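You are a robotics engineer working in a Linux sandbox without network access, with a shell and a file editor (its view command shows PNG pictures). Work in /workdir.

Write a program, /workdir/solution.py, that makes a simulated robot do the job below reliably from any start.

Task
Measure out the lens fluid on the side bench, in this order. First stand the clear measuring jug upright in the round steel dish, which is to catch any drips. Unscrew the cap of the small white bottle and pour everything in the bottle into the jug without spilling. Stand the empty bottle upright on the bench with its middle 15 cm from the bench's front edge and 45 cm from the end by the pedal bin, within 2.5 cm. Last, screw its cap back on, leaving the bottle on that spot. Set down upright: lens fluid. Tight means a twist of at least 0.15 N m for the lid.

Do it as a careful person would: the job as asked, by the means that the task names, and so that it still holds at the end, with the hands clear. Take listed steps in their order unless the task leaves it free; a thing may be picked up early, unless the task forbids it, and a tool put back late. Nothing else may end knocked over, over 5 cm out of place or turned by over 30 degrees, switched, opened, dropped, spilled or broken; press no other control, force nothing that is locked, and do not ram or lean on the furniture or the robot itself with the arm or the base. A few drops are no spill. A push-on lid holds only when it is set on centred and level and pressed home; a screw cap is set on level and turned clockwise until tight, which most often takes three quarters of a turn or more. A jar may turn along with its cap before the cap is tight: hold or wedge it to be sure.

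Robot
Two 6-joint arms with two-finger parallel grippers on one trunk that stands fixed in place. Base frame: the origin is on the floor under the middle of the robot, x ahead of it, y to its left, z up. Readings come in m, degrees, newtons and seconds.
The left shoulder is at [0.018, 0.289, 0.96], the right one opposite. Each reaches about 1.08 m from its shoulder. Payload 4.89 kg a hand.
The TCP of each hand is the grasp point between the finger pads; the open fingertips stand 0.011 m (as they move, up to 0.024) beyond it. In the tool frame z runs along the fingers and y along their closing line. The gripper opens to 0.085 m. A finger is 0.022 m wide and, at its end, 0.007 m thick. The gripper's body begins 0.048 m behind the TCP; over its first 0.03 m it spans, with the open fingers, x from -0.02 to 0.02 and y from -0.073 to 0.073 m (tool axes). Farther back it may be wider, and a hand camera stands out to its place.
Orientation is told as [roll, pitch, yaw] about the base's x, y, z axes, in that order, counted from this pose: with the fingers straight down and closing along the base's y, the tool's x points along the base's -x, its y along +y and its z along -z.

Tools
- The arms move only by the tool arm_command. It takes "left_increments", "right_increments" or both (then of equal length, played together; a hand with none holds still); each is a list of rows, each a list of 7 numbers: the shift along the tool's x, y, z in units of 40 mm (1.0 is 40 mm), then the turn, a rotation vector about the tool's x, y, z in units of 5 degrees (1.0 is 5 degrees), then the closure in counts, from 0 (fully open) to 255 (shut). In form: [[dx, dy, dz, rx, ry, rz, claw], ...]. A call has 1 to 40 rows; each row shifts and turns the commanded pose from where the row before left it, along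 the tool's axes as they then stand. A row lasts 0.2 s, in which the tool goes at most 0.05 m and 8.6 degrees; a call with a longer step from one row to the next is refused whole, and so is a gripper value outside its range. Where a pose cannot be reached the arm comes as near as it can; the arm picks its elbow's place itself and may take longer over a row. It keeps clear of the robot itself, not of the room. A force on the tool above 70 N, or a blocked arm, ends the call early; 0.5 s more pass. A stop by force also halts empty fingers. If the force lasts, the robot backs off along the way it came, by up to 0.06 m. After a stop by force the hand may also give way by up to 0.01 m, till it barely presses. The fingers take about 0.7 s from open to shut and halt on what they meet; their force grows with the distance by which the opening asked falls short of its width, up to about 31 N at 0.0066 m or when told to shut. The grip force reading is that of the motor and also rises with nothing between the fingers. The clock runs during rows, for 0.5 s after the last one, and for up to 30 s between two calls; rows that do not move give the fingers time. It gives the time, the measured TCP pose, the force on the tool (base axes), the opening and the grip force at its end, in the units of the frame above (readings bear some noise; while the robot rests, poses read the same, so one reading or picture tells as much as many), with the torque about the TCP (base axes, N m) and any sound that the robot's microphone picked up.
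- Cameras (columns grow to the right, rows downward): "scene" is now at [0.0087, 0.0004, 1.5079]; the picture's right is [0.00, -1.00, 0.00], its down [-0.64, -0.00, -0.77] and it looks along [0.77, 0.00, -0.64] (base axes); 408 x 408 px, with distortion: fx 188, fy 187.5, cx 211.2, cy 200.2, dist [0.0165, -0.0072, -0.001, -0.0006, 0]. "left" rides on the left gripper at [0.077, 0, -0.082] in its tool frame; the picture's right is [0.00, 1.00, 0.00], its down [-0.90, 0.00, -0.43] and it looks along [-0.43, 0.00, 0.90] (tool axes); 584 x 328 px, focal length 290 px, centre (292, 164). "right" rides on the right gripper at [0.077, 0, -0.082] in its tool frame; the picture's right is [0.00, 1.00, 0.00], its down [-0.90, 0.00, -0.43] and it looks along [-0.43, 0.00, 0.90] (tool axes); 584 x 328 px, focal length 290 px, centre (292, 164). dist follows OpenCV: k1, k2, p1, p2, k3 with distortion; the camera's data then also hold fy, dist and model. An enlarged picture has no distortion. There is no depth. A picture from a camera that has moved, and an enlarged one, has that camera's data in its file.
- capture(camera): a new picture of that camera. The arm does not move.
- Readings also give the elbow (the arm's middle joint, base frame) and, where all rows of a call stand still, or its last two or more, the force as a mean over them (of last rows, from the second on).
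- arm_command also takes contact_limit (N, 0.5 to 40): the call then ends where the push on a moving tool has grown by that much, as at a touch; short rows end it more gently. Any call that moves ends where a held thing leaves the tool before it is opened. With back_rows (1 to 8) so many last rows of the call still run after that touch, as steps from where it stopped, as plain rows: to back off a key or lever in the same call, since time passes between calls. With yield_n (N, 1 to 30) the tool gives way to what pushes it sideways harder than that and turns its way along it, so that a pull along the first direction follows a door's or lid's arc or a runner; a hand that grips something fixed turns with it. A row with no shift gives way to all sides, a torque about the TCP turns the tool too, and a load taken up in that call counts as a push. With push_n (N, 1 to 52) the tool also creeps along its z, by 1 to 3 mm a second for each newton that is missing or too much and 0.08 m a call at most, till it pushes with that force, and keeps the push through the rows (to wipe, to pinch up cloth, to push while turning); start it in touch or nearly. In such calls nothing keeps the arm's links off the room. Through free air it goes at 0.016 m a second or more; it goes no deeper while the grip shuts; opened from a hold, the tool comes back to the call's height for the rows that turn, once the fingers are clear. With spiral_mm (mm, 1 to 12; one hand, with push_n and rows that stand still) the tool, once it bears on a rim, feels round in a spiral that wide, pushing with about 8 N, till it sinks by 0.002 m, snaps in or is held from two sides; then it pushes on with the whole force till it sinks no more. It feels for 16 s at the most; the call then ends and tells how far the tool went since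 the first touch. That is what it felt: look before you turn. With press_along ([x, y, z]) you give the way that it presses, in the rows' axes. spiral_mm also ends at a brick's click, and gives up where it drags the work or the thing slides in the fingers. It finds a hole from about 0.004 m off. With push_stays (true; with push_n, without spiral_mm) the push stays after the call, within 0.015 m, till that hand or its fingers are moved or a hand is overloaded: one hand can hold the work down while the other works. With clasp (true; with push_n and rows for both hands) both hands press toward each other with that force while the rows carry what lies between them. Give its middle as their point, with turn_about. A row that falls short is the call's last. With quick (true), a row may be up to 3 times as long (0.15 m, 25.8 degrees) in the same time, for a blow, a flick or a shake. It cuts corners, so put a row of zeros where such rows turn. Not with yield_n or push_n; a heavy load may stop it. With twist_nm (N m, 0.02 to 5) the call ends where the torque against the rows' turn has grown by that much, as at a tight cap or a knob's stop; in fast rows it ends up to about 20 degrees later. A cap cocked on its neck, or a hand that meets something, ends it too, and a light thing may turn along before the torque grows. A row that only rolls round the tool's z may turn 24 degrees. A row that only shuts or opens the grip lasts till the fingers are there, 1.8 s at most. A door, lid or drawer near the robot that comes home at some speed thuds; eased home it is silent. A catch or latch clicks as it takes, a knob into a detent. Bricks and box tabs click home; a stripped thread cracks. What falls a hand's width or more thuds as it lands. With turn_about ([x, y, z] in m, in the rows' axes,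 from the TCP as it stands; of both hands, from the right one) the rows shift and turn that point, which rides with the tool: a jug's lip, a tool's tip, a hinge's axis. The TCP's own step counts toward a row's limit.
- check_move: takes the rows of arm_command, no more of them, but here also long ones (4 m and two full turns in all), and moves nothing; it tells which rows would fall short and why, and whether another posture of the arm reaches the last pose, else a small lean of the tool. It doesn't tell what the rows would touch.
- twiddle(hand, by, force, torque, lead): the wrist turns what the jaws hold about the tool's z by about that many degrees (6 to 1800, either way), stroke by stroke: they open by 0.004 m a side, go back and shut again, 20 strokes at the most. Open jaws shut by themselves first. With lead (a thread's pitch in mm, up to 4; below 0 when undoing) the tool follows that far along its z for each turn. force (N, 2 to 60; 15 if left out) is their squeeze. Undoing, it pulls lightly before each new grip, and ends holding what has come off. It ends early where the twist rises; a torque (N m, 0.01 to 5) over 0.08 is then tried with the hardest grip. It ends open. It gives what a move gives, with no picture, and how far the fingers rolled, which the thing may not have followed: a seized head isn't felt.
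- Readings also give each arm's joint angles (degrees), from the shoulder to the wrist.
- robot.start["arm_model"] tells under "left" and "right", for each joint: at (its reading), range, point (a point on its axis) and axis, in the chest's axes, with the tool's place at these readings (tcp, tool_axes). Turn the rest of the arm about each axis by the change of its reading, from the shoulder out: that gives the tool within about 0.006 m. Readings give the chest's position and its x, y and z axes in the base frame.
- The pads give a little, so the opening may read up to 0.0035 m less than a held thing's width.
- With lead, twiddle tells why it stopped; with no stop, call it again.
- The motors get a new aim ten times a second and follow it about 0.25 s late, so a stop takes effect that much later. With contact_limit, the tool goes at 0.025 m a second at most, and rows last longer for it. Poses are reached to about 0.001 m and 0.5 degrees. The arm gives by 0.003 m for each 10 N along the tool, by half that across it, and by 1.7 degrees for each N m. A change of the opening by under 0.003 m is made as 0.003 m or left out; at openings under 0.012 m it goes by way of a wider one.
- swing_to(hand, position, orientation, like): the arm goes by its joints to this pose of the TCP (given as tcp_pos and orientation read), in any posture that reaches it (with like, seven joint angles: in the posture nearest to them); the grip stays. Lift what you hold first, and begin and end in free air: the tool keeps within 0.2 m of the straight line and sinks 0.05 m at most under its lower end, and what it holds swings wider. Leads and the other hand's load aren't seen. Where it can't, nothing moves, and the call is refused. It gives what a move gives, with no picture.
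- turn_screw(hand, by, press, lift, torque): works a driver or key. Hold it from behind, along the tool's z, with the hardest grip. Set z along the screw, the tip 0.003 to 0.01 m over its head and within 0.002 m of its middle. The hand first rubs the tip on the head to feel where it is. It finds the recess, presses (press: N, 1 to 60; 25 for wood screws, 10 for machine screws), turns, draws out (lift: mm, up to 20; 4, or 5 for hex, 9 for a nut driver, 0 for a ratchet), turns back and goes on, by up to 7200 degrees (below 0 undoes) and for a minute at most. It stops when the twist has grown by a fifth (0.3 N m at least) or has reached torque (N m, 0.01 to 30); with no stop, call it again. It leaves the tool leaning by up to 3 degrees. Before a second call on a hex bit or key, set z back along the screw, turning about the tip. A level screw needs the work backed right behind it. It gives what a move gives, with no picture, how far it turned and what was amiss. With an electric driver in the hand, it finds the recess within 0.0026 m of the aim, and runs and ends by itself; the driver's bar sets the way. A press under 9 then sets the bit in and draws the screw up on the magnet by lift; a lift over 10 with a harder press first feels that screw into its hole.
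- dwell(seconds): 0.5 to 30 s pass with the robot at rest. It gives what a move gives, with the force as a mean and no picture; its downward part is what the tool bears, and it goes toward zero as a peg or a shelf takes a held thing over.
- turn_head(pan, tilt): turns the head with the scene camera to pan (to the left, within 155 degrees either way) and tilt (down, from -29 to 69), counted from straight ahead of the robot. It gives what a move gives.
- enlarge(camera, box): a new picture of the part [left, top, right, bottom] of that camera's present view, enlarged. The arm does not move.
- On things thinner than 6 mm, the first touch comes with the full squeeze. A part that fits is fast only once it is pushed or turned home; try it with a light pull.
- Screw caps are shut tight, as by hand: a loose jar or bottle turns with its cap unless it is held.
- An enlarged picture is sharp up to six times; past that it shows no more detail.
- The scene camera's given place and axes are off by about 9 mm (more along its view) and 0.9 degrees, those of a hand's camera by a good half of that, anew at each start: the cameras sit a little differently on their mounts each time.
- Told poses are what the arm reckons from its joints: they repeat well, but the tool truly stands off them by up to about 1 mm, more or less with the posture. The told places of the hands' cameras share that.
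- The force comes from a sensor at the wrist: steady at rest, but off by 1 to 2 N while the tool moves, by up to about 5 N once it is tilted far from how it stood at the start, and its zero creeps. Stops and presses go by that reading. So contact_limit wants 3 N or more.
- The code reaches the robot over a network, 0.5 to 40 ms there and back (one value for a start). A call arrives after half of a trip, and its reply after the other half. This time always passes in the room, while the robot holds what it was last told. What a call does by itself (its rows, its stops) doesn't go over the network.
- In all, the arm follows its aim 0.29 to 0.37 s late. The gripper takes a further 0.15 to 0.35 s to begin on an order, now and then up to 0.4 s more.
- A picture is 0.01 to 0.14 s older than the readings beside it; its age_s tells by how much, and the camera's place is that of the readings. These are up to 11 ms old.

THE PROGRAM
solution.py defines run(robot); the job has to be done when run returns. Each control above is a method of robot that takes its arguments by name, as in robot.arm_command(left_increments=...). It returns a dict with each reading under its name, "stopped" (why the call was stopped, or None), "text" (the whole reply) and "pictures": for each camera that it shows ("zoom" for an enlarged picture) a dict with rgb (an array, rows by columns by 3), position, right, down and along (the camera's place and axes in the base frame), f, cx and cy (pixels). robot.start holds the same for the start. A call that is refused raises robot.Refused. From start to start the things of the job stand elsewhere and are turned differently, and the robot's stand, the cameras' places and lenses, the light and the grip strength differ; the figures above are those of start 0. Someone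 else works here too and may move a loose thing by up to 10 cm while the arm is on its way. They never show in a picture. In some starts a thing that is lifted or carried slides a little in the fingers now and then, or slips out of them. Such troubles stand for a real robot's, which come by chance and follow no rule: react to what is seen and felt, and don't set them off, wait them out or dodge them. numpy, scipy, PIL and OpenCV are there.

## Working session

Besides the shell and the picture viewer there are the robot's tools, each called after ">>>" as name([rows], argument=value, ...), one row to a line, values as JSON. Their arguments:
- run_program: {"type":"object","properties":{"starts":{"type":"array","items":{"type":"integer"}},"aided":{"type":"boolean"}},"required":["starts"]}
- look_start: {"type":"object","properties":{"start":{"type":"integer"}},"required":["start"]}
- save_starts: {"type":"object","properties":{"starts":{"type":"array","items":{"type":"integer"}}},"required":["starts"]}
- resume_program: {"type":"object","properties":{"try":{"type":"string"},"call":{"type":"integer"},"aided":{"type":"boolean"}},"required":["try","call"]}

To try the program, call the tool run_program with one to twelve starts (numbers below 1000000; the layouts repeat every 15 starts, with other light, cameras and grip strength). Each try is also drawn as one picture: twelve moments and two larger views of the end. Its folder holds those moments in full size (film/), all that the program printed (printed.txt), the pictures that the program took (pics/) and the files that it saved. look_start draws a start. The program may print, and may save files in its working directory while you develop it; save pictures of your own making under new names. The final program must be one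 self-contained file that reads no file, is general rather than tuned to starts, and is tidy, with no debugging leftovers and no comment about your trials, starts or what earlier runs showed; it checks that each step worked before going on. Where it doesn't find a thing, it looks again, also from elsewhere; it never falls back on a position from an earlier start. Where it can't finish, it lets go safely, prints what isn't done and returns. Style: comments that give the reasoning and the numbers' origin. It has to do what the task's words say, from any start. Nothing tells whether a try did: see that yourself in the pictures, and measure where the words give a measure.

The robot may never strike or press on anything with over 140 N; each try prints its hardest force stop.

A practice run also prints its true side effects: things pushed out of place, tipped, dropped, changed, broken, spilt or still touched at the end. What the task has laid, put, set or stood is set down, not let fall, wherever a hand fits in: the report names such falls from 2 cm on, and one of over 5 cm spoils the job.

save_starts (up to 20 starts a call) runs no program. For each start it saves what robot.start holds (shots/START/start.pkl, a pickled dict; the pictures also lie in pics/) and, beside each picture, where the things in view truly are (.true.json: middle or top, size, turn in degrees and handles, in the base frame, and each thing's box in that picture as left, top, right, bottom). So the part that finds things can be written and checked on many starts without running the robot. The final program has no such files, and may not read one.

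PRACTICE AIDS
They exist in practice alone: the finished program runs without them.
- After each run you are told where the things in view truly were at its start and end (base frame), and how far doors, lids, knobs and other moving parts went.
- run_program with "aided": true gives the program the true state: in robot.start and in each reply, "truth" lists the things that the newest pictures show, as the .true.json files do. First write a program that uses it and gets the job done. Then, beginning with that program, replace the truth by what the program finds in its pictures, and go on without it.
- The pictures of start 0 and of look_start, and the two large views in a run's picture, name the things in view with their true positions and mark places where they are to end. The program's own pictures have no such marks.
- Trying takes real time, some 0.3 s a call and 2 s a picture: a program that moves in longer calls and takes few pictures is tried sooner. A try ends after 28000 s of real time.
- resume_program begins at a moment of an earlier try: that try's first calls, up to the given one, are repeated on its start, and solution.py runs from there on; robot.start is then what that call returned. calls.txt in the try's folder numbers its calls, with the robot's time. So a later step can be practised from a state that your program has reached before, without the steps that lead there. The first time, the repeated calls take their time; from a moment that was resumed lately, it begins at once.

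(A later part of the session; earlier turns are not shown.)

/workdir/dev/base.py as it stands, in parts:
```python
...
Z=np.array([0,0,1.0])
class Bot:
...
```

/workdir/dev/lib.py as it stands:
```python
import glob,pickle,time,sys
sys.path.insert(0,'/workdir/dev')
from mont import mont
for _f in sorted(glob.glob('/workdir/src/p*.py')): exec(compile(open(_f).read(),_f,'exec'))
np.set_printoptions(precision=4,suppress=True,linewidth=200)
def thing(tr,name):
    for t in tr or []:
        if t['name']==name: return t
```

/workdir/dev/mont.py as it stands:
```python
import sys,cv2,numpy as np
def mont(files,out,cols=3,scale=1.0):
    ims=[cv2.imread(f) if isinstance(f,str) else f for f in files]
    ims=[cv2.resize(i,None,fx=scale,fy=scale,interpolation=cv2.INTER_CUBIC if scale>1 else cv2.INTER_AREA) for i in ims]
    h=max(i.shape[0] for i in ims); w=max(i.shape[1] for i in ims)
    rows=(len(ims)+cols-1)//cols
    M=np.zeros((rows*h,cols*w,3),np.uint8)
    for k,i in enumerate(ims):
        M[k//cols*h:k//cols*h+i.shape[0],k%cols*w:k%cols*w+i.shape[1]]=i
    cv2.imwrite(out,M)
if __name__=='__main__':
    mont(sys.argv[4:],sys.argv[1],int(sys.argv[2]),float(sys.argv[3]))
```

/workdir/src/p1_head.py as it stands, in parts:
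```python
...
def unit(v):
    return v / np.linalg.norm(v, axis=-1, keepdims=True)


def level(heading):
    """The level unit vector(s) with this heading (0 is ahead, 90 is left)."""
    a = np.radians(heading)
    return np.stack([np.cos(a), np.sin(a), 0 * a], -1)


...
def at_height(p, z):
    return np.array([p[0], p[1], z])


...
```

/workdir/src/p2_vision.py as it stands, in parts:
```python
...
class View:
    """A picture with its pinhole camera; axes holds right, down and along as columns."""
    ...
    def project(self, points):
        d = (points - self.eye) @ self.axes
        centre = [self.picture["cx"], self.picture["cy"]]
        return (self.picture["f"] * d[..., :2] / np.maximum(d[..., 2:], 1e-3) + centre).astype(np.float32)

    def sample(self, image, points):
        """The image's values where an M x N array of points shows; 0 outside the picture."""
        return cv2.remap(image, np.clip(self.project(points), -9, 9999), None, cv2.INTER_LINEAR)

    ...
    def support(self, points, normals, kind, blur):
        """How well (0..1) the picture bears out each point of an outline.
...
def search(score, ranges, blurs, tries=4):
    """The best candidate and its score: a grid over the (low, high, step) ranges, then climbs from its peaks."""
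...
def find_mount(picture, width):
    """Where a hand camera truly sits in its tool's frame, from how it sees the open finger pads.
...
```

View /workdir/v/a.png

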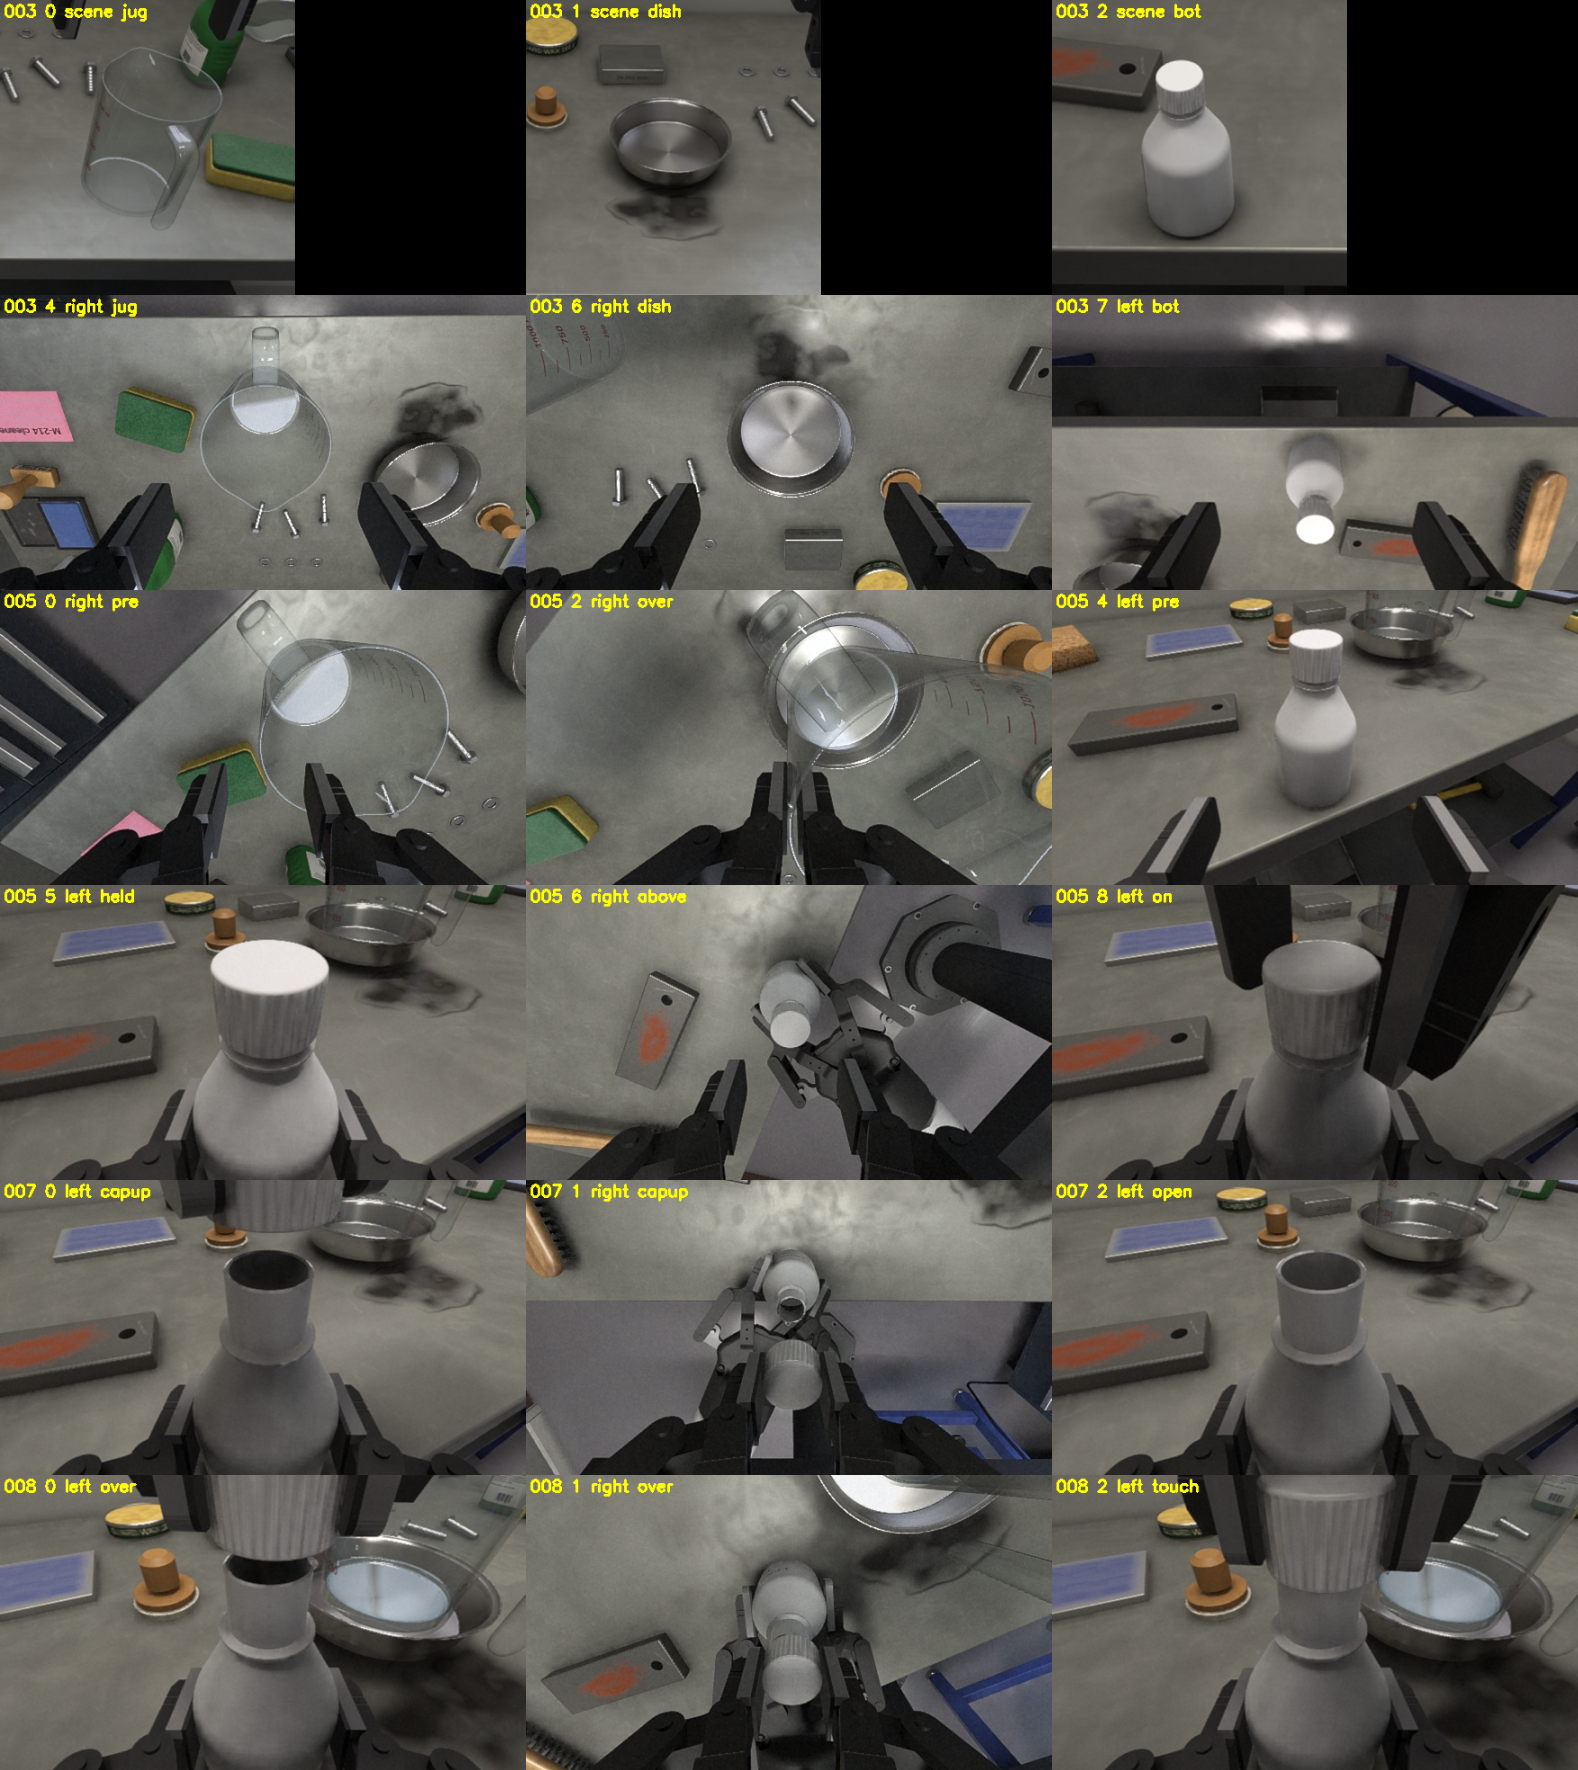

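```bash
cd /workdir && cat dev/base.py > solution.py && cat >> solution.py <<'E'
def run(robot):
    b=Bot(robot)
    for rows in ([[-5,0,2,0,0,0,0]],[[-5,0,2,0,0,0,0],[-15,0,0,0,0,0,0],[15,0,0,0,0,0,0]],[[0,0,0,0,0,30,0],[0,0,0,0,0,30,0]],[[0,9,0,0,0,0,0]]):
        r=robot.check_move(right_increments=rows); print({k:v for k,v in r.items() if k!='truth'})
    print(robot.start['arm_model']['right']['range'],robot.start['arm_model']['left']['range'])
    print([t for t in robot.start['truth'] if t['name'] in('lens fluid bottle','measuring jug','pedal bin')])
    r=robot.dwell(seconds=1); print({k:v for k,v in r.items() if k not in('truth','text')})
E
python - <<'E'
import json,glob,numpy as np
for i in range(15):
    T={}
    for f in glob.glob(f'/workdir/shots/{i}/pics/*.true.json'):
        d=json.load(open(f)); d=d['things'] if isinstance(d,dict) else d
        for t in d: T[t['name']]=t
    g=np.array(T['side bench']['top'][:2])+[-.08,.2]
    print(i,g.round(2),'dish',(np.array(T['steel parts dish']['centre'][:2])-g).round(3),'bot',(np.array(T['lens fluid bottle']['centre'][:2])-g).round(3),'jug',(np.array(T['measuring jug']['centre'][:2])-g).round(3),T['measuring jug']['yaw'])
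E
```

```text
0 [0.74 0.  ] dish [ 0.078 -0.135] bot [-0.115  0.095] jug [-0.055 -0.37 ] 180.0
1 [0.79 0.  ] dish [-0.046 -0.158] bot [-0.106  0.101] jug [-0.055 -0.37 ] 180.0
2 [0.74 0.  ] dish [ 0.141 -0.115] bot [0.106 0.236] jug [-0.067 -0.35 ] -2.0
3 [0.74 0.  ] dish [ 0.106 -0.144] bot [-0.085  0.014] jug [-0.03  -0.342] -10.0
4 [ 0.74 -0.05] dish [-0.04  -0.158] bot [-0.049  0.061] jug [ 0.03  -0.361] 0.0
5 [0.74 0.  ] dish [-0.05  -0.162] bot [-0.098  0.249] jug [-0.055 -0.37 ] 180.0
6 [0.74 0.  ] dish [-0.024 -0.174] bot [-0.033 -0.014] jug [-0.055 -0.37 ] 180.0
7 [0.74 0.  ] dish [ 0.076 -0.139] bot [-0.006  0.041] jug [-0.068 -0.358] 165.0
8 [ 0.74 -0.05] dish [-0.069 -0.145] bot [0.036 0.028] jug [ 0.007 -0.338] 8.0
9 [0.74 0.  ] dish [ 0.1  -0.14] bot [0.01  0.055] jug [-0.011 -0.378] 9.0
10 [0.79 0.  ] dish [ 0.01  -0.147] bot [-0.093  0.198] jug [ 0.003 -0.365] 3.0
11 [0.74 0.  ] dish [-0.077 -0.171] bot [-0.092  0.26 ] jug [-0.055 -0.37 ] 180.0
12 [0.74 0.  ] dish [ 0.033 -0.133] bot [0.047 0.018] jug [-0.055 -0.37 ] 180.0
13 [0.69 0.  ] dish [-0.055 -0.161] bot [-0.125  0.066] jug [-0.055 -0.37 ] 180.0
14 [0.79 0.  ] dish [ 0.019 -0.173] bot [ 0.079 -0.015] jug [-0.044 -0.37 ] -167.0
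```

>>> run_program(starts=[0], aided=true)

```text
start 0: the program ran to its end; ended at 2 s after 5 calls; force stops 0; side effects: none; picture: runs/013_start0/film.png
truly, at the start (base frame, m): measuring jug middle [0.685, -0.37, 0.922], turned 180.0 degrees; steel parts dish middle [0.818, -0.135, 0.871], turned -79.0 degrees; lens fluid bottle middle [0.625, 0.095, 0.905], turned 119.0 degrees; side bench top [0.82, -0.2, 0.85], turned -180.0 degrees; lid middle [0.625, 0.095, 0.954], turned 119.0 degrees
truly, at the end (base frame, m): measuring jug middle [0.685, -0.37, 0.922], turned 180.0 degrees; steel parts dish middle [0.818, -0.135, 0.871], turned -79.0 degrees; lens fluid bottle middle [0.625, 0.095, 0.905], turned 119.0 degrees; side bench top [0.82, -0.2, 0.85], turned -180.0 degrees; lid middle [0.625, 0.095, 0.954], turned 119.0 degrees
 2, 3 (row 2: joint 3 at its end (1 is at the shoulder); short by 0.405 m and 0.0 degrees; another posture of the arm reaches the last pose)', 'pictures': {}}
{'stopped': None, 'text': 'right hand would fall short: row 2 (row 2: joint 6 at its end (1 is at the shoulder); short by 0.002 m and 136.0 degrees; another posture of the arm reaches the last pose)', 'right hand would fall short': 'row 2 (row 2: joint 6 at its end (1 is at the shoulder); short by 0.002 m and 136.0 degrees; another posture of the arm reaches the last pose)', 'pictures': {}}
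{'stopped': None, 'text': 'right hand would fall short: row 1 (row 1: the arm would meet the other arm; short by 0.084 m and 0.0 degrees; no clear posture reaches the last pose from here; it does with the tool turned by [21.0, 21.0, 0.0] degrees about the base axes)', 'right hand would fall short': 'row 1 (row 1: the arm would meet the other arm; short by 0.084 m and 0.0 degrees; no clear posture reaches the last pose from here; it does with the tool turned by [21.0, 21.0, 0.0] degrees about the base axes)', 'pictures': {}}
[[-170.0, 170.0], [-95.0, 112.0], [0.0, 0.0], [2.0, 164.0], [-66.0, 273.0], [-170.0, 170.0], [-175.0, 175.0]] [[-170.0, 170.0], [-95.0, 112.0], [0.0, 0.0], [2.0, 164.0], [-66.0, 273.0], [-170.0, 170.0], [-175.0, 175.0]]
[{'name': 'measuring jug', 'centre': [0.685, -0.37, 0.922], 'size': [0.173, 0.12, 0.145], 'yaw': 180.0, 'tilt': 0, 'foot_top_z': [0.85, 0.995], 'handles': [[0.605, -0.37, 0.93]]}, {'name': 'lens fluid bottle', 'centre': [0.625, 0.095, 0.905], 'size': [0.054, 0.054, 0.11], 'yaw': 119.0, 'tilt': 0, 'foot_top_z': [0.85, 0.96]}]
{'stopped': None, 'time': 1.6, 'left_tcp_pos': [0.4487, 0.1542, 1.2456], 'left_orientation': [0.0, 0.0, 0.0], 'left_force': [0.2, 0.0, 0.1], 'left_mean force': [-0.04, 0.18, -0.19], 'left_moment': [-0.01, 0.03, -0.01], 'left_width': 0.0853, 'left_finger_force': 0.0, 'left_joint angles': [17.8, -3.6, 0.0, 78.2, 74.6, 90.0, 17.8], 'left_elbow': [0.0329, 0.421, 1.384], 'right_tcp_pos': [0.4301, -0.2001, 1.246], 'right_orientation': [0.1, 0.0, 0.0], 'right_force': [0.1, -0.5, 0.1], 'right_mean force': [0.0, -0.01, 0.0], 'right_moment': [0.06, 0.02, -0.01], 'right_width': 0.0853, 'right_finger_force': 0.1, 'right_joint angles': [12.6, -9.2, 0.0, 83.1, 73.9, 89.9, 12.5], 'right_elbow': [-0.0081, -0.428, 1.38], 'chest position':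 [-0.0, 0.0001, 0.9601], 'chest axes': [[1.0, 0.0, 0.0], [0.0, 1.0, 0.0], [0.0, 0.0, 1.0]], 'head pan, tilt': [0.2, 40.1], 'pictures': {}}
```

```bash
cd /workdir && head -c 700 runs/013_start0/printed.txt; ls runs/013_start0 runs/012_start9; cat runs/012_start9/trace.txt | cut -c1-200 | head -70
```

```text
{'stopped': None, 'text': 'every row is in reach', 'every row is in reach': '', 'pictures': {}}
{'stopped': None, 'text': 'right hand would fall short: row 2, 3 (row 2: joint 3 at its end (1 is at the shoulder); short by 0.405 m and 0.0 degrees; another posture of the arm reaches the last pose)', 'right hand would fall short': 'row 2, 3 (row 2: joint 3 at its end (1 is at the shoulder); short by 0.405 m and 0.0 degrees; another posture of the arm reaches the last pose)', 'pictures': {}}
{'stopped': None, 'text': 'right hand would fall short: row 2 (row 2: joint 6 at its end (1 is at the shoulder); short by 0.002 m and 136.0 degrees; another posture of the arm reaches the last pose)', 'right runs/012_start9:
calls.txt
film
film.png
log.pkl
pics
printed.txt
solution.py
trace.txt

runs/013_start0:
calls.txt
film
film.png
pics
printed.txt
solution.py
 0.0 L [0.3717, 0.1128, 1.2464] 0.0852 R [0.507, -0.3379, 1.2464] 0.0852   
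jug_app 2.8 L [0.3719, 0.1127, 1.2463] 0.0852 R [0.6811, -0.423, 1.0542] 0.0389   
jug_app 3.7 L [0.3717, 0.1128, 1.2464] 0.0852 R [0.6795, -0.4226, 1.0555] 0.0389   
jug_app 5.4 L [0.3717, 0.1128, 1.2464] 0.0852 R [0.6801, -0.4227, 0.9849] 0.0389   
jug_app 7.3 L [0.3716, 0.1129, 1.2464] 0.0852 R [0.6807, -0.4226, 0.987] 0.0048  | jug [0.731, -0.38, 0.923] y7.0 t2  
jug_lift 9.2 L [0.3718, 0.1127, 1.2463] 0.0852 R [0.6806, -0.4226, 1.038] 0.0048  | jug [0.729, -0.383, 0.97] y6.0 t5  
jug_carry 12.6 L [0.3718, 0.1128, 1.2463] 0.0852 R [0.8047, -0.1823, 1.0401] 0.0048  | jug [0.854, -0.142, 0.973] y6.0 t4  
jug_carry 13.5 L [0.3718, 0.1127, 1.2463] 0.0852 R [0.8034, -0.1835, 1.0407] 0.0048  | jug [0.853, -0.143, 0.974] y6.0 t4  
jug_set 16.5 L [0.3718, 0.1128, 1.2463] 0.0852 R [0.8039, -0.1827, 1.0043] 0.0048  | jug [0.854, -0.142, 0.938] y6.0 t3 stopped in row 12 (right hand): the force on the tool changed by as much as was 
jug_set 18.2 L [0.3717, 0.1128, 1.2463] 0.0852 R [0.804, -0.1827, 1.0043] 0.0281  | jug [0.851, -0.144, 0.936] y6.0 t0  
jug_set 19.3 L [0.3717, 0.1128, 1.2463] 0.0852 R [0.8038, -0.1835, 1.0348] 0.0281   
jug_set 22.1 L [0.3716, 0.1127, 1.2464] 0.0852 R [0.5509, -0.3015, 1.1994] 0.0281   
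bot_app 26.4 L [0.6398, 0.1019, 1.1298] 0.0852 R [0.5508, -0.3014, 1.1995] 0.0281   
bot_app 27.9 L [0.6765, 0.0854, 1.0401] 0.0852 R [0.5508, -0.3014, 1.1995] 0.0281   
bot_app 29.5 L [0.6771, 0.086, 0.92] 0.0852 R [0.5508, -0.3014, 1.1995] 0.0281   
bot_app 31.4 L [0.7468, 0.0569, 0.8936] 0.0852 R [0.5508, -0.3014, 1.1995] 0.0281   
bot_app 33.5 L [0.7469, 0.0569, 0.8938] 0.0533 R [0.5507, -0.3013, 1.1995] 0.0281   
bot_lift 34.8 L [0.7477, 0.0562, 0.9201] 0.0533 R [0.5508, -0.3013, 1.1995] 0.0281  | bot [0.751, 0.054, 0.931] y-24.0 t1 | lid [0.75, 0.054, 0.98] y-24.0 t1  
bot_carry 36.7 L [0.6471, 0.071, 0.9201] 0.0533 R [0.5507, -0.3013, 1.1995] 0.0281  | bot [0.65, 0.069, 0.932] y-26.0 t0 | lid [0.65, 0.069, 0.981] y-26.0 t0  
bot_set 39.1 L [0.6479, 0.0712, 0.8937] 0.0533 R [0.5508, -0.3014, 1.1995] 0.0281  | bot [0.651, 0.069, 0.905] y-26.0 t0 | lid [0.65, 0.069, 0.954] y-26.0 t0 stopped in row 8 (left hand): the force on
cap_app 42.7 L [0.6478, 0.0712, 0.8937] 0.0533 R [0.6504, 0.0693, 1.0394] 0.0449   
cap_app 46.2 L [0.6478, 0.0712, 0.8937] 0.0533 R [0.6518, 0.0693, 0.9704] 0.0449   
cap_app 48.0 L [0.6481, 0.0714, 0.8937] 0.0533 R [0.6513, 0.0693, 0.9707] 0.0271   
unscrew 53.1 L [0.648, 0.0713, 0.8937] 0.0533 R [0.6514, 0.0689, 0.973] 0.0271  | lid [0.651, 0.069, 0.957] y-166.0 t0  
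unscrew 54.8 L [0.6472, 0.0712, 0.8936] 0.0533 R [0.6514, 0.0689, 0.9729] 0.0379   
unscrew 56.9 L [0.6472, 0.0712, 0.8936] 0.0533 R [0.6515, 0.0689, 0.9729] 0.0379   
unscrew 58.6 L [0.6473, 0.071, 0.8936] 0.0533 R [0.6514, 0.069, 0.973] 0.0271   
unscrew 61.7 L [0.6481, 0.0711, 0.8939] 0.0533 R [0.6512, 0.0694, 0.9739] 0.0271  | lid [0.652, 0.069, 0.957] y-46.0 t0  
cap_lift 63.6 L [0.6469, 0.0712, 0.8936] 0.0533 R [0.6515, 0.0688, 0.9936] 0.0271  | lid [0.652, 0.068, 0.977] y-46.0 t0  
cap_lift 65.1 L [0.647, 0.0712, 0.8936] 0.0533 R [0.6516, 0.0699, 1.0541] 0.0271  | lid [0.653, 0.069, 1.037] y-46.0 t0  
cap_away 68.5 L [0.647, 0.0711, 0.8936] 0.0533 R [0.5192, -0.2997, 1.1512] 0.0271  | lid [0.52, -0.301, 1.135] y-66.0 t0  
bot_up 71.0 L [0.6469, 0.0715, 1.0686] 0.0533 R [0.5193, -0.2994, 1.1512] 0.0271  | bot [0.65, 0.069, 1.08] y-26.0 t0  
bot_up 74.3 L [0.8506, -0.0749, 1.0698] 0.0533 R [0.5192, -0.2994, 1.1513] 0.0271  | bot [0.854, -0.077, 1.081] y-27.0 t0  
pour50 80.0 L [0.8532, -0.0699, 1.0737] 0.0533 R [0.5192, -0.2994, 1.1513] 0.0271  | bot [0.853, -0.08, 1.081] y-26.0 t50  
pour80 83.7 L [0.8574, -0.0615, 1.0776] 0.0533 R [0.5192, -0.2994, 1.1513] 0.0271  | bot [0.856, -0.074, 1.079] y-25.0 t80  
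pour100 86.4 L [0.8565, -0.0642, 1.0876] 0.0533 R [0.5192, -0.2994, 1.1513] 0.0271  | bot [0.855, -0.076, 1.085] y-25.0 t100  
pour120 89.1 L [0.8506, -0.075, 1.1017] 0.0533 R [0.5192, -0.2994, 1.1513] 0.0271  | bot [0.85, -0.086, 1.096] y-25.0 t120  
pour150 92.8 L [0.8383, -0.1047, 1.1354] 0.0533 R [0.5192, -0.2994, 1.1513] 0.0271  | bot [0.839, -0.112, 1.125] y-24.0 t150  
pour150 98.6 L [0.851, -0.0739, 1.0684] 0.0533 R [0.5192, -0.2993, 1.1513] 0.0271  | bot [0.855, -0.076, 1.08] y-27.0 t0  
bot_goal 100.3 L [0.7374, 0.0011, 1.0651] 0.0533 R [0.5191, -0.2992, 1.1513] 0.0271  | bot [0.741, -0.001, 1.076] y-27.0 t0  
bot_goal 102.0 L [0.7378, 0.0014, 0.9201] 0.0533 R [0.5192, -0.2994, 1.1513] 0.0271  | bot [0.741, -0.001, 0.931] y-26.0 t0  
bot_goal 105.0 L [0.7376, 0.0012, 0.8937] 0.0533 R [0.5192, -0.2994, 1.1513] 0.0271  | bot [0.741, -0.001, 0.905] y-27.0 t0 stopped in row 11 (left hand): the force on the tool changed by as much as w
cap_back 108.4 L [0.7375, 0.002, 0.8937] 0.0533 R [0.7402, 0.0002, 1.0601] 0.0271  | lid [0.741, 0.0, 1.044] y-6.0 t0  
cap_back 109.7 L [0.7374, 0.0018, 0.8936] 0.0533 R [0.7409, -0.0021, 1.0005] 0.0271  | lid [0.742, -0.002, 0.984] y-6.0 t0  
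cap_back 112.3 L [0.7374, 0.0018, 0.8936] 0.0533 R [0.741, -0.0006, 0.9862] 0.0271  | lid [0.743, -0.001, 0.97] y-6.0 t0 stopped in row 10 (right hand): the force on the tool changed by as much as was
spiral 117.9 L [0.7375, 0.0018, 0.8936] 0.0533 R [0.7395, -0.0006, 0.9736] 0.0271  | lid [0.741, -0.001, 0.957] y-6.0 t0 stopped in row 5 (right hand): it sank and bears again, or is held from two sid
screw 125.2 L [0.7366, 0.0023, 0.8937] 0.0533 R [0.7399, -0.0012, 0.9707] 0.0271  | lid [0.74, 0.0, 0.954] y97.0 t0 stopped in row 34 (right hand): the torque grew by the amount asked; the commanded p
screw 130.1 L [0.7363, 0.0017, 0.8936] 0.0533 R [0.7395, -0.0017, 0.9706] 0.0271  stopped in row 13 (right hand): the torque grew by the amount asked; the commanded pose is now the measured on 
off 131.8 L [0.7363, 0.0017, 0.8936] 0.0533 R [0.7396, -0.0017, 0.9706] 0.0413   
off 133.1 L [0.7362, 0.0016, 0.8936] 0.0533 R [0.7396, -0.0017, 1.0405] 0.0413   
off 135.0 L [0.7362, 0.0016, 0.8936] 0.0852 R [0.7394, -0.0017, 1.0405] 0.0413   
off 136.5 L [0.6511, 0.0439, 0.9241] 0.0852 R [0.7393, -0.0015, 1.0405] 0.0413   
```

```bash
cd /workdir
cat > src/p3_shapes.py <<'E'


def find_corner(view, near, reach):
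    """The bench top's front left corner, the bench's heading and the score.

    Seen from outside both edges, the top is lighter than the slab's sides next to it.
    """
    along, back = np.linspace(0.01, 0.50, 40)[:, None], np.linspace(0.01, 0.30, 40)[:, None]
    points, inward = np.r_[-Y * along, X * back], np.repeat([X, -Y], 40, 0)
    greys = {blur: cv2.GaussianBlur(view.tone.mean(2), (0, 0), blur) for blur in (2, 1)}

    def score(drawn, blur):
        turns = Rotation.from_rotvec(np.radians(drawn[:, 2:]) * Z).as_matrix().transpose(0, 2, 1)
        corners = np.c_[drawn[:, :2], np.full(len(drawn), BENCH_Z)][:, None]
        top, side = (view.sample(greys[blur], corners + (points + inward * 0.002 * blur * way) @ turns)
                     for way in (1, -1))
        return (np.tanh((top - side) / 0.4) * (top * side > 0)).mean(1)

    best, quality = search(score, [(c - reach, c + reach, 0.008) for c in near[:2]] + [(-9, 9, 1.5)], (2, 1))
    return at_height(best, BENCH_Z), best[2], quality


class Shape:
    """The outline of a round thing, in mm.

    rings: (kind, radius, height, first, last), with the visible arc in degrees from the side
    that faces the eye. walls: profiles of (radius, height), which show as the two flanks.
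    """

    def __init__(self, name, rings, walls):
        self.name, self.rings = name, rings
        self.height = max(ring[2] for ring in rings) / 1000
        self.radius = max(ring[1] for ring in rings) / 1000
        flanks = []
        for wall in walls:
            radii, heights = np.transpose(wall) / 1000
            h = np.linspace(heights[0], heights[-1], 6 * len(wall) - 4)
            r = np.interp(h, heights, radii)
            flanks.append([r, h, np.gradient(r, h)])
        self.flanks = np.concatenate(flanks, 1) if flanks else np.zeros((3, 0))

    def outline(self, eye, feet, axes):
        """The parts (kind, points, normals) of the outline for N places of the foot and N axes."""
        feet, axes = feet[:, None], axes[:, None]
        above = ((eye - feet) * axes).sum(-1)
        facing = eye - feet - above[..., None] * axes
        away, facing = np.linalg.norm(facing, axis=-1), unit(facing)
        across = np.cross(axes, facing)

        def outward(angles):
            return np.cos(angles)[..., None] * facing + np.sin(angles)[..., None] * across

        for kind, r, h, first, last in self.rings:
            angles = np.radians(np.arange(first + 5, last, 10))
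            points = feet + (h * axes + r * outward(angles)) / 1000
            yield kind, points, np.cross(points - eye, outward(angles + np.pi / 2))
        r, h, slope = self.flanks
        grazing = np.arccos(np.clip((r + slope * (above - h)) / away, -1, 1))    # where a ray touches the wall
        for out in (outward(grazing), outward(-grazing)) if len(r) else ():
            yield "edge", feet + h[:, None] * axes + r[:, None] * out, out - slope[:, None] * axes

    def score(self, view, feet, axes, blur):
        parts = self.outline(view.eye, feet, axes)
        return np.concatenate([view.support(points, normals, kind, blur) for kind, points, normals in parts], 1).mean(1)


DISH = Shape("dish", [("edge", 73, 42, -180, 180), ("edge", 61.5, 14, 90, 270)], [])
JUG = Shape("jug", [("line", 57.5, 145, -180, 180)], [[(51.5, 15), (57, 135)]])
CAP = Shape("cap", [("edge", 13.5, 19, -180, 180), ("edge", 14, 0, -70, 70)], [[(14, 1), (14, 17)]])
BODY = [(27, 30), (27, 62), (25, 70), (13, 86)]
SHUT_BOTTLE = Shape("bottle", [("edge", 13.5, 113, -180, 180), ("edge", 14, 94.5, -70, 70)], [BODY, [(14, 96), (14, 112)]])
OPEN_BOTTLE = Shape("open bottle", [("edge", 10.5, 110, 90, 270), ("edge", 9.5, 110, -90, 90), ("edge", 13, 91, -90, 90)], [BODY, [(10.5, 96), (10.5, 109)]])


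def find_standing(view, shape, near, reach):
    """The foot of a thing that stands upright at near's height, within reach of it, and the score."""
    def score(drawn, blur):
        return shape.score(view, near + drawn @ [X, Y], Z[None], blur)

    # The grid's step is what 5 pixels span at the thing: within the pull of the coarsest blur.
    step = max(5 * np.linalg.norm(near + Z * shape.height - view.eye) / view.picture["f"], reach / 50)
    best, quality = search(score, [(-reach, reach, step)] * 2, (2.5, 1.2))
    return near + best @ [X, Y], quality


def find_held(view, shape, foot, axis, tool_axes, reach):
    """The foot and axis of a thing between the pads, where it can only slide and pivot, and the score."""
    def placed(drawn):
        axes = Rotation.from_rotvec(np.radians(drawn[:, 3:]) * tool_axes[:, 1]).apply(axis)
        return foot + shape.height * (axis - axes) + drawn[:, :3] @ tool_axes.T, axes

    ranges = [(-reach, reach, 0.002), (0, 0, 0.001), (-reach, reach, 0.002), (-15, 15, 5)]
    best, quality = search(lambda drawn, blur: shape.score(view, *placed(drawn), blur), ranges, (3, 2, 1.2))
    feet, axes = placed(best[None])
    return feet[0], axes[0], quality


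def find_spout(view, foot):
    """The heading of the jug's spout: where the rim leaves its circle in a bulge about 14 degrees to each side."""
    headings, offsets = np.arange(0.0, 360, 2)[:, None], np.arange(-18.0, 19, 2)
    bulge = (JUG_SPOUT_R - JUG.radius) * np.exp(-(offsets / 14) ** 2)

    def score(radii):
        points = foot + Z * JUG.height + radii[:, None] * level(headings + offsets)
        return view.support(points, np.cross(points - view.eye, np.gradient(points, axis=1)), "line", 1.5).mean(1)

    scores = score(JUG.radius + bulge) - score(JUG.radius + 0 * bulge)
    return float(headings[scores.argmax(), 0]), float(scores.max())
E
cat >> dev/lib.py <<'E'
def Rof(rpy): return Rotation.from_euler('xyz',rpy,degrees=True).as_matrix()@np.diag([-1.,1,-1])
def draw(view,shape,foot,axis=Z,k=2,crop=None,im=None,col=(0,0,255)):
    if im is None: im=cv2.resize(view.picture['rgb'][...,::-1],None,fx=k,fy=k,interpolation=cv2.INTER_CUBIC)
    A=[]
    for kind,p,n in shape.outline(view.eye,np.array([foot]),np.array([axis])):
        uv=(view.project(p)[0]+0.5)*k-0.5; A+=list(uv)
        for u in uv: cv2.circle(im,tuple(int(v) for v in np.clip(u*16,-1e6,1e6)),14,col,-1,cv2.LINE_AA,4)
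    if crop:
        c=(np.min(A,0)+np.max(A,0))/2; x=int(np.clip(c[0]-crop[0]/2,0,max(0,im.shape[1]-crop[0]))); y=int(np.clip(c[1]-crop[1]/2,0,max(0,im.shape[0]-crop[1])))
        im=im[y:y+crop[1],x:x+crop[0]].copy()
    return im
def tfoot(tr,n):
    t=thing(tr,{'jug':'measuring jug','dish':'steel parts dish','bottle':'lens fluid bottle','open bottle':'lens fluid bottle','cap':'lid'}[n])
    if t is None: return None
    p=np.array(t['centre'])-Z*t['size'][2]/2
    return p-0.013*level(t['yaw']) if n=='jug' else p
E
cd dev && cat > t7.py <<'E'
from lib import *
s=pickle.load(open('../shots/0/start.pkl','rb')); M={h:find_mount(s['pictures'][h],s[h+'_width']) for h in('left','right')}
def V(r,i):
    e=pickle.load(open(f'../runs/{r}_start0/log.pkl','rb'))[i]; h=e['cam']
    if h=='scene': return View(e['pic']),e
    p=np.array(e['state'][h+'_tcp_pos']); R=Rof(e['state'][h+'_orientation'])
    return View(e['pic'],p+R@M[h][0],R@M[h][1]),e
if __name__=='__main__':
  out=[]
  for r,i,sh,k in [('003',0,JUG,1),('003',1,DISH,2),('003',2,SHUT_BOTTLE,2),('003',4,JUG,2),('003',6,DISH,2.5),('005',0,JUG,1.6),('005',2,DISH,2),('005',4,SHUT_BOTTLE,2.3),('005',5,SHUT_BOTTLE,1.6),('005',6,SHUT_BOTTLE,4),('007',2,OPEN_BOTTLE,1.8),('007',22,OPEN_BOTTLE,1.8)]:
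    v,e=V(r,i); T=at_height(tfoot(e['truth'],sh.name),.85); t=time.time()
    f,q=find_standing(v,sh,T+[.011,.007,0],0.12)
    print(r,i,sh.name,((f-T)*1000).round(1),round(q,2),round(time.time()-t,2),find_spout(v,f) if sh is JUG else '')
    out.append(draw(v,sh,f,k=k,crop=(400,440)))
  mont(out,'../v/a.png',4,1)
E
python t7.py
```

```text
003 0 jug [0.6 2.3 0. ] 0.32 0.11 (350.0, 0.28470132444721685)
003 1 dish [4.8 5.6 0. ] 0.35 0.08 
003 2 bottle [1.5 8.3 0. ] 0.46 0.23 
003 4 jug [ 0.6 -0.8  0. ] 0.28 0.11 (6.0, 0.25199520107913176)
003 6 dish [-0.   0.8  0. ] 0.49 0.08 
005 0 jug [1.8 2.1 0. ] 0.23 0.13 (354.0, 0.20342715767316033)
005 2 dish [1.4 1.1 0. ] 0.3 0.09 
005 4 bottle [-0.4 -0.2  0. ] 0.37 0.21 
005 5 bottle [ 0.1 -0.7  0. ] 0.43 0.23 
005 6 bottle [ 0.4 -0.4  0. ] 0.43 0.17 
007 2 open bottle [-1.5 -0.3  0. ] 0.31 0.24 
007 22 open bottle [-1.4 -0.9  0. ] 0.31 0.24 
```

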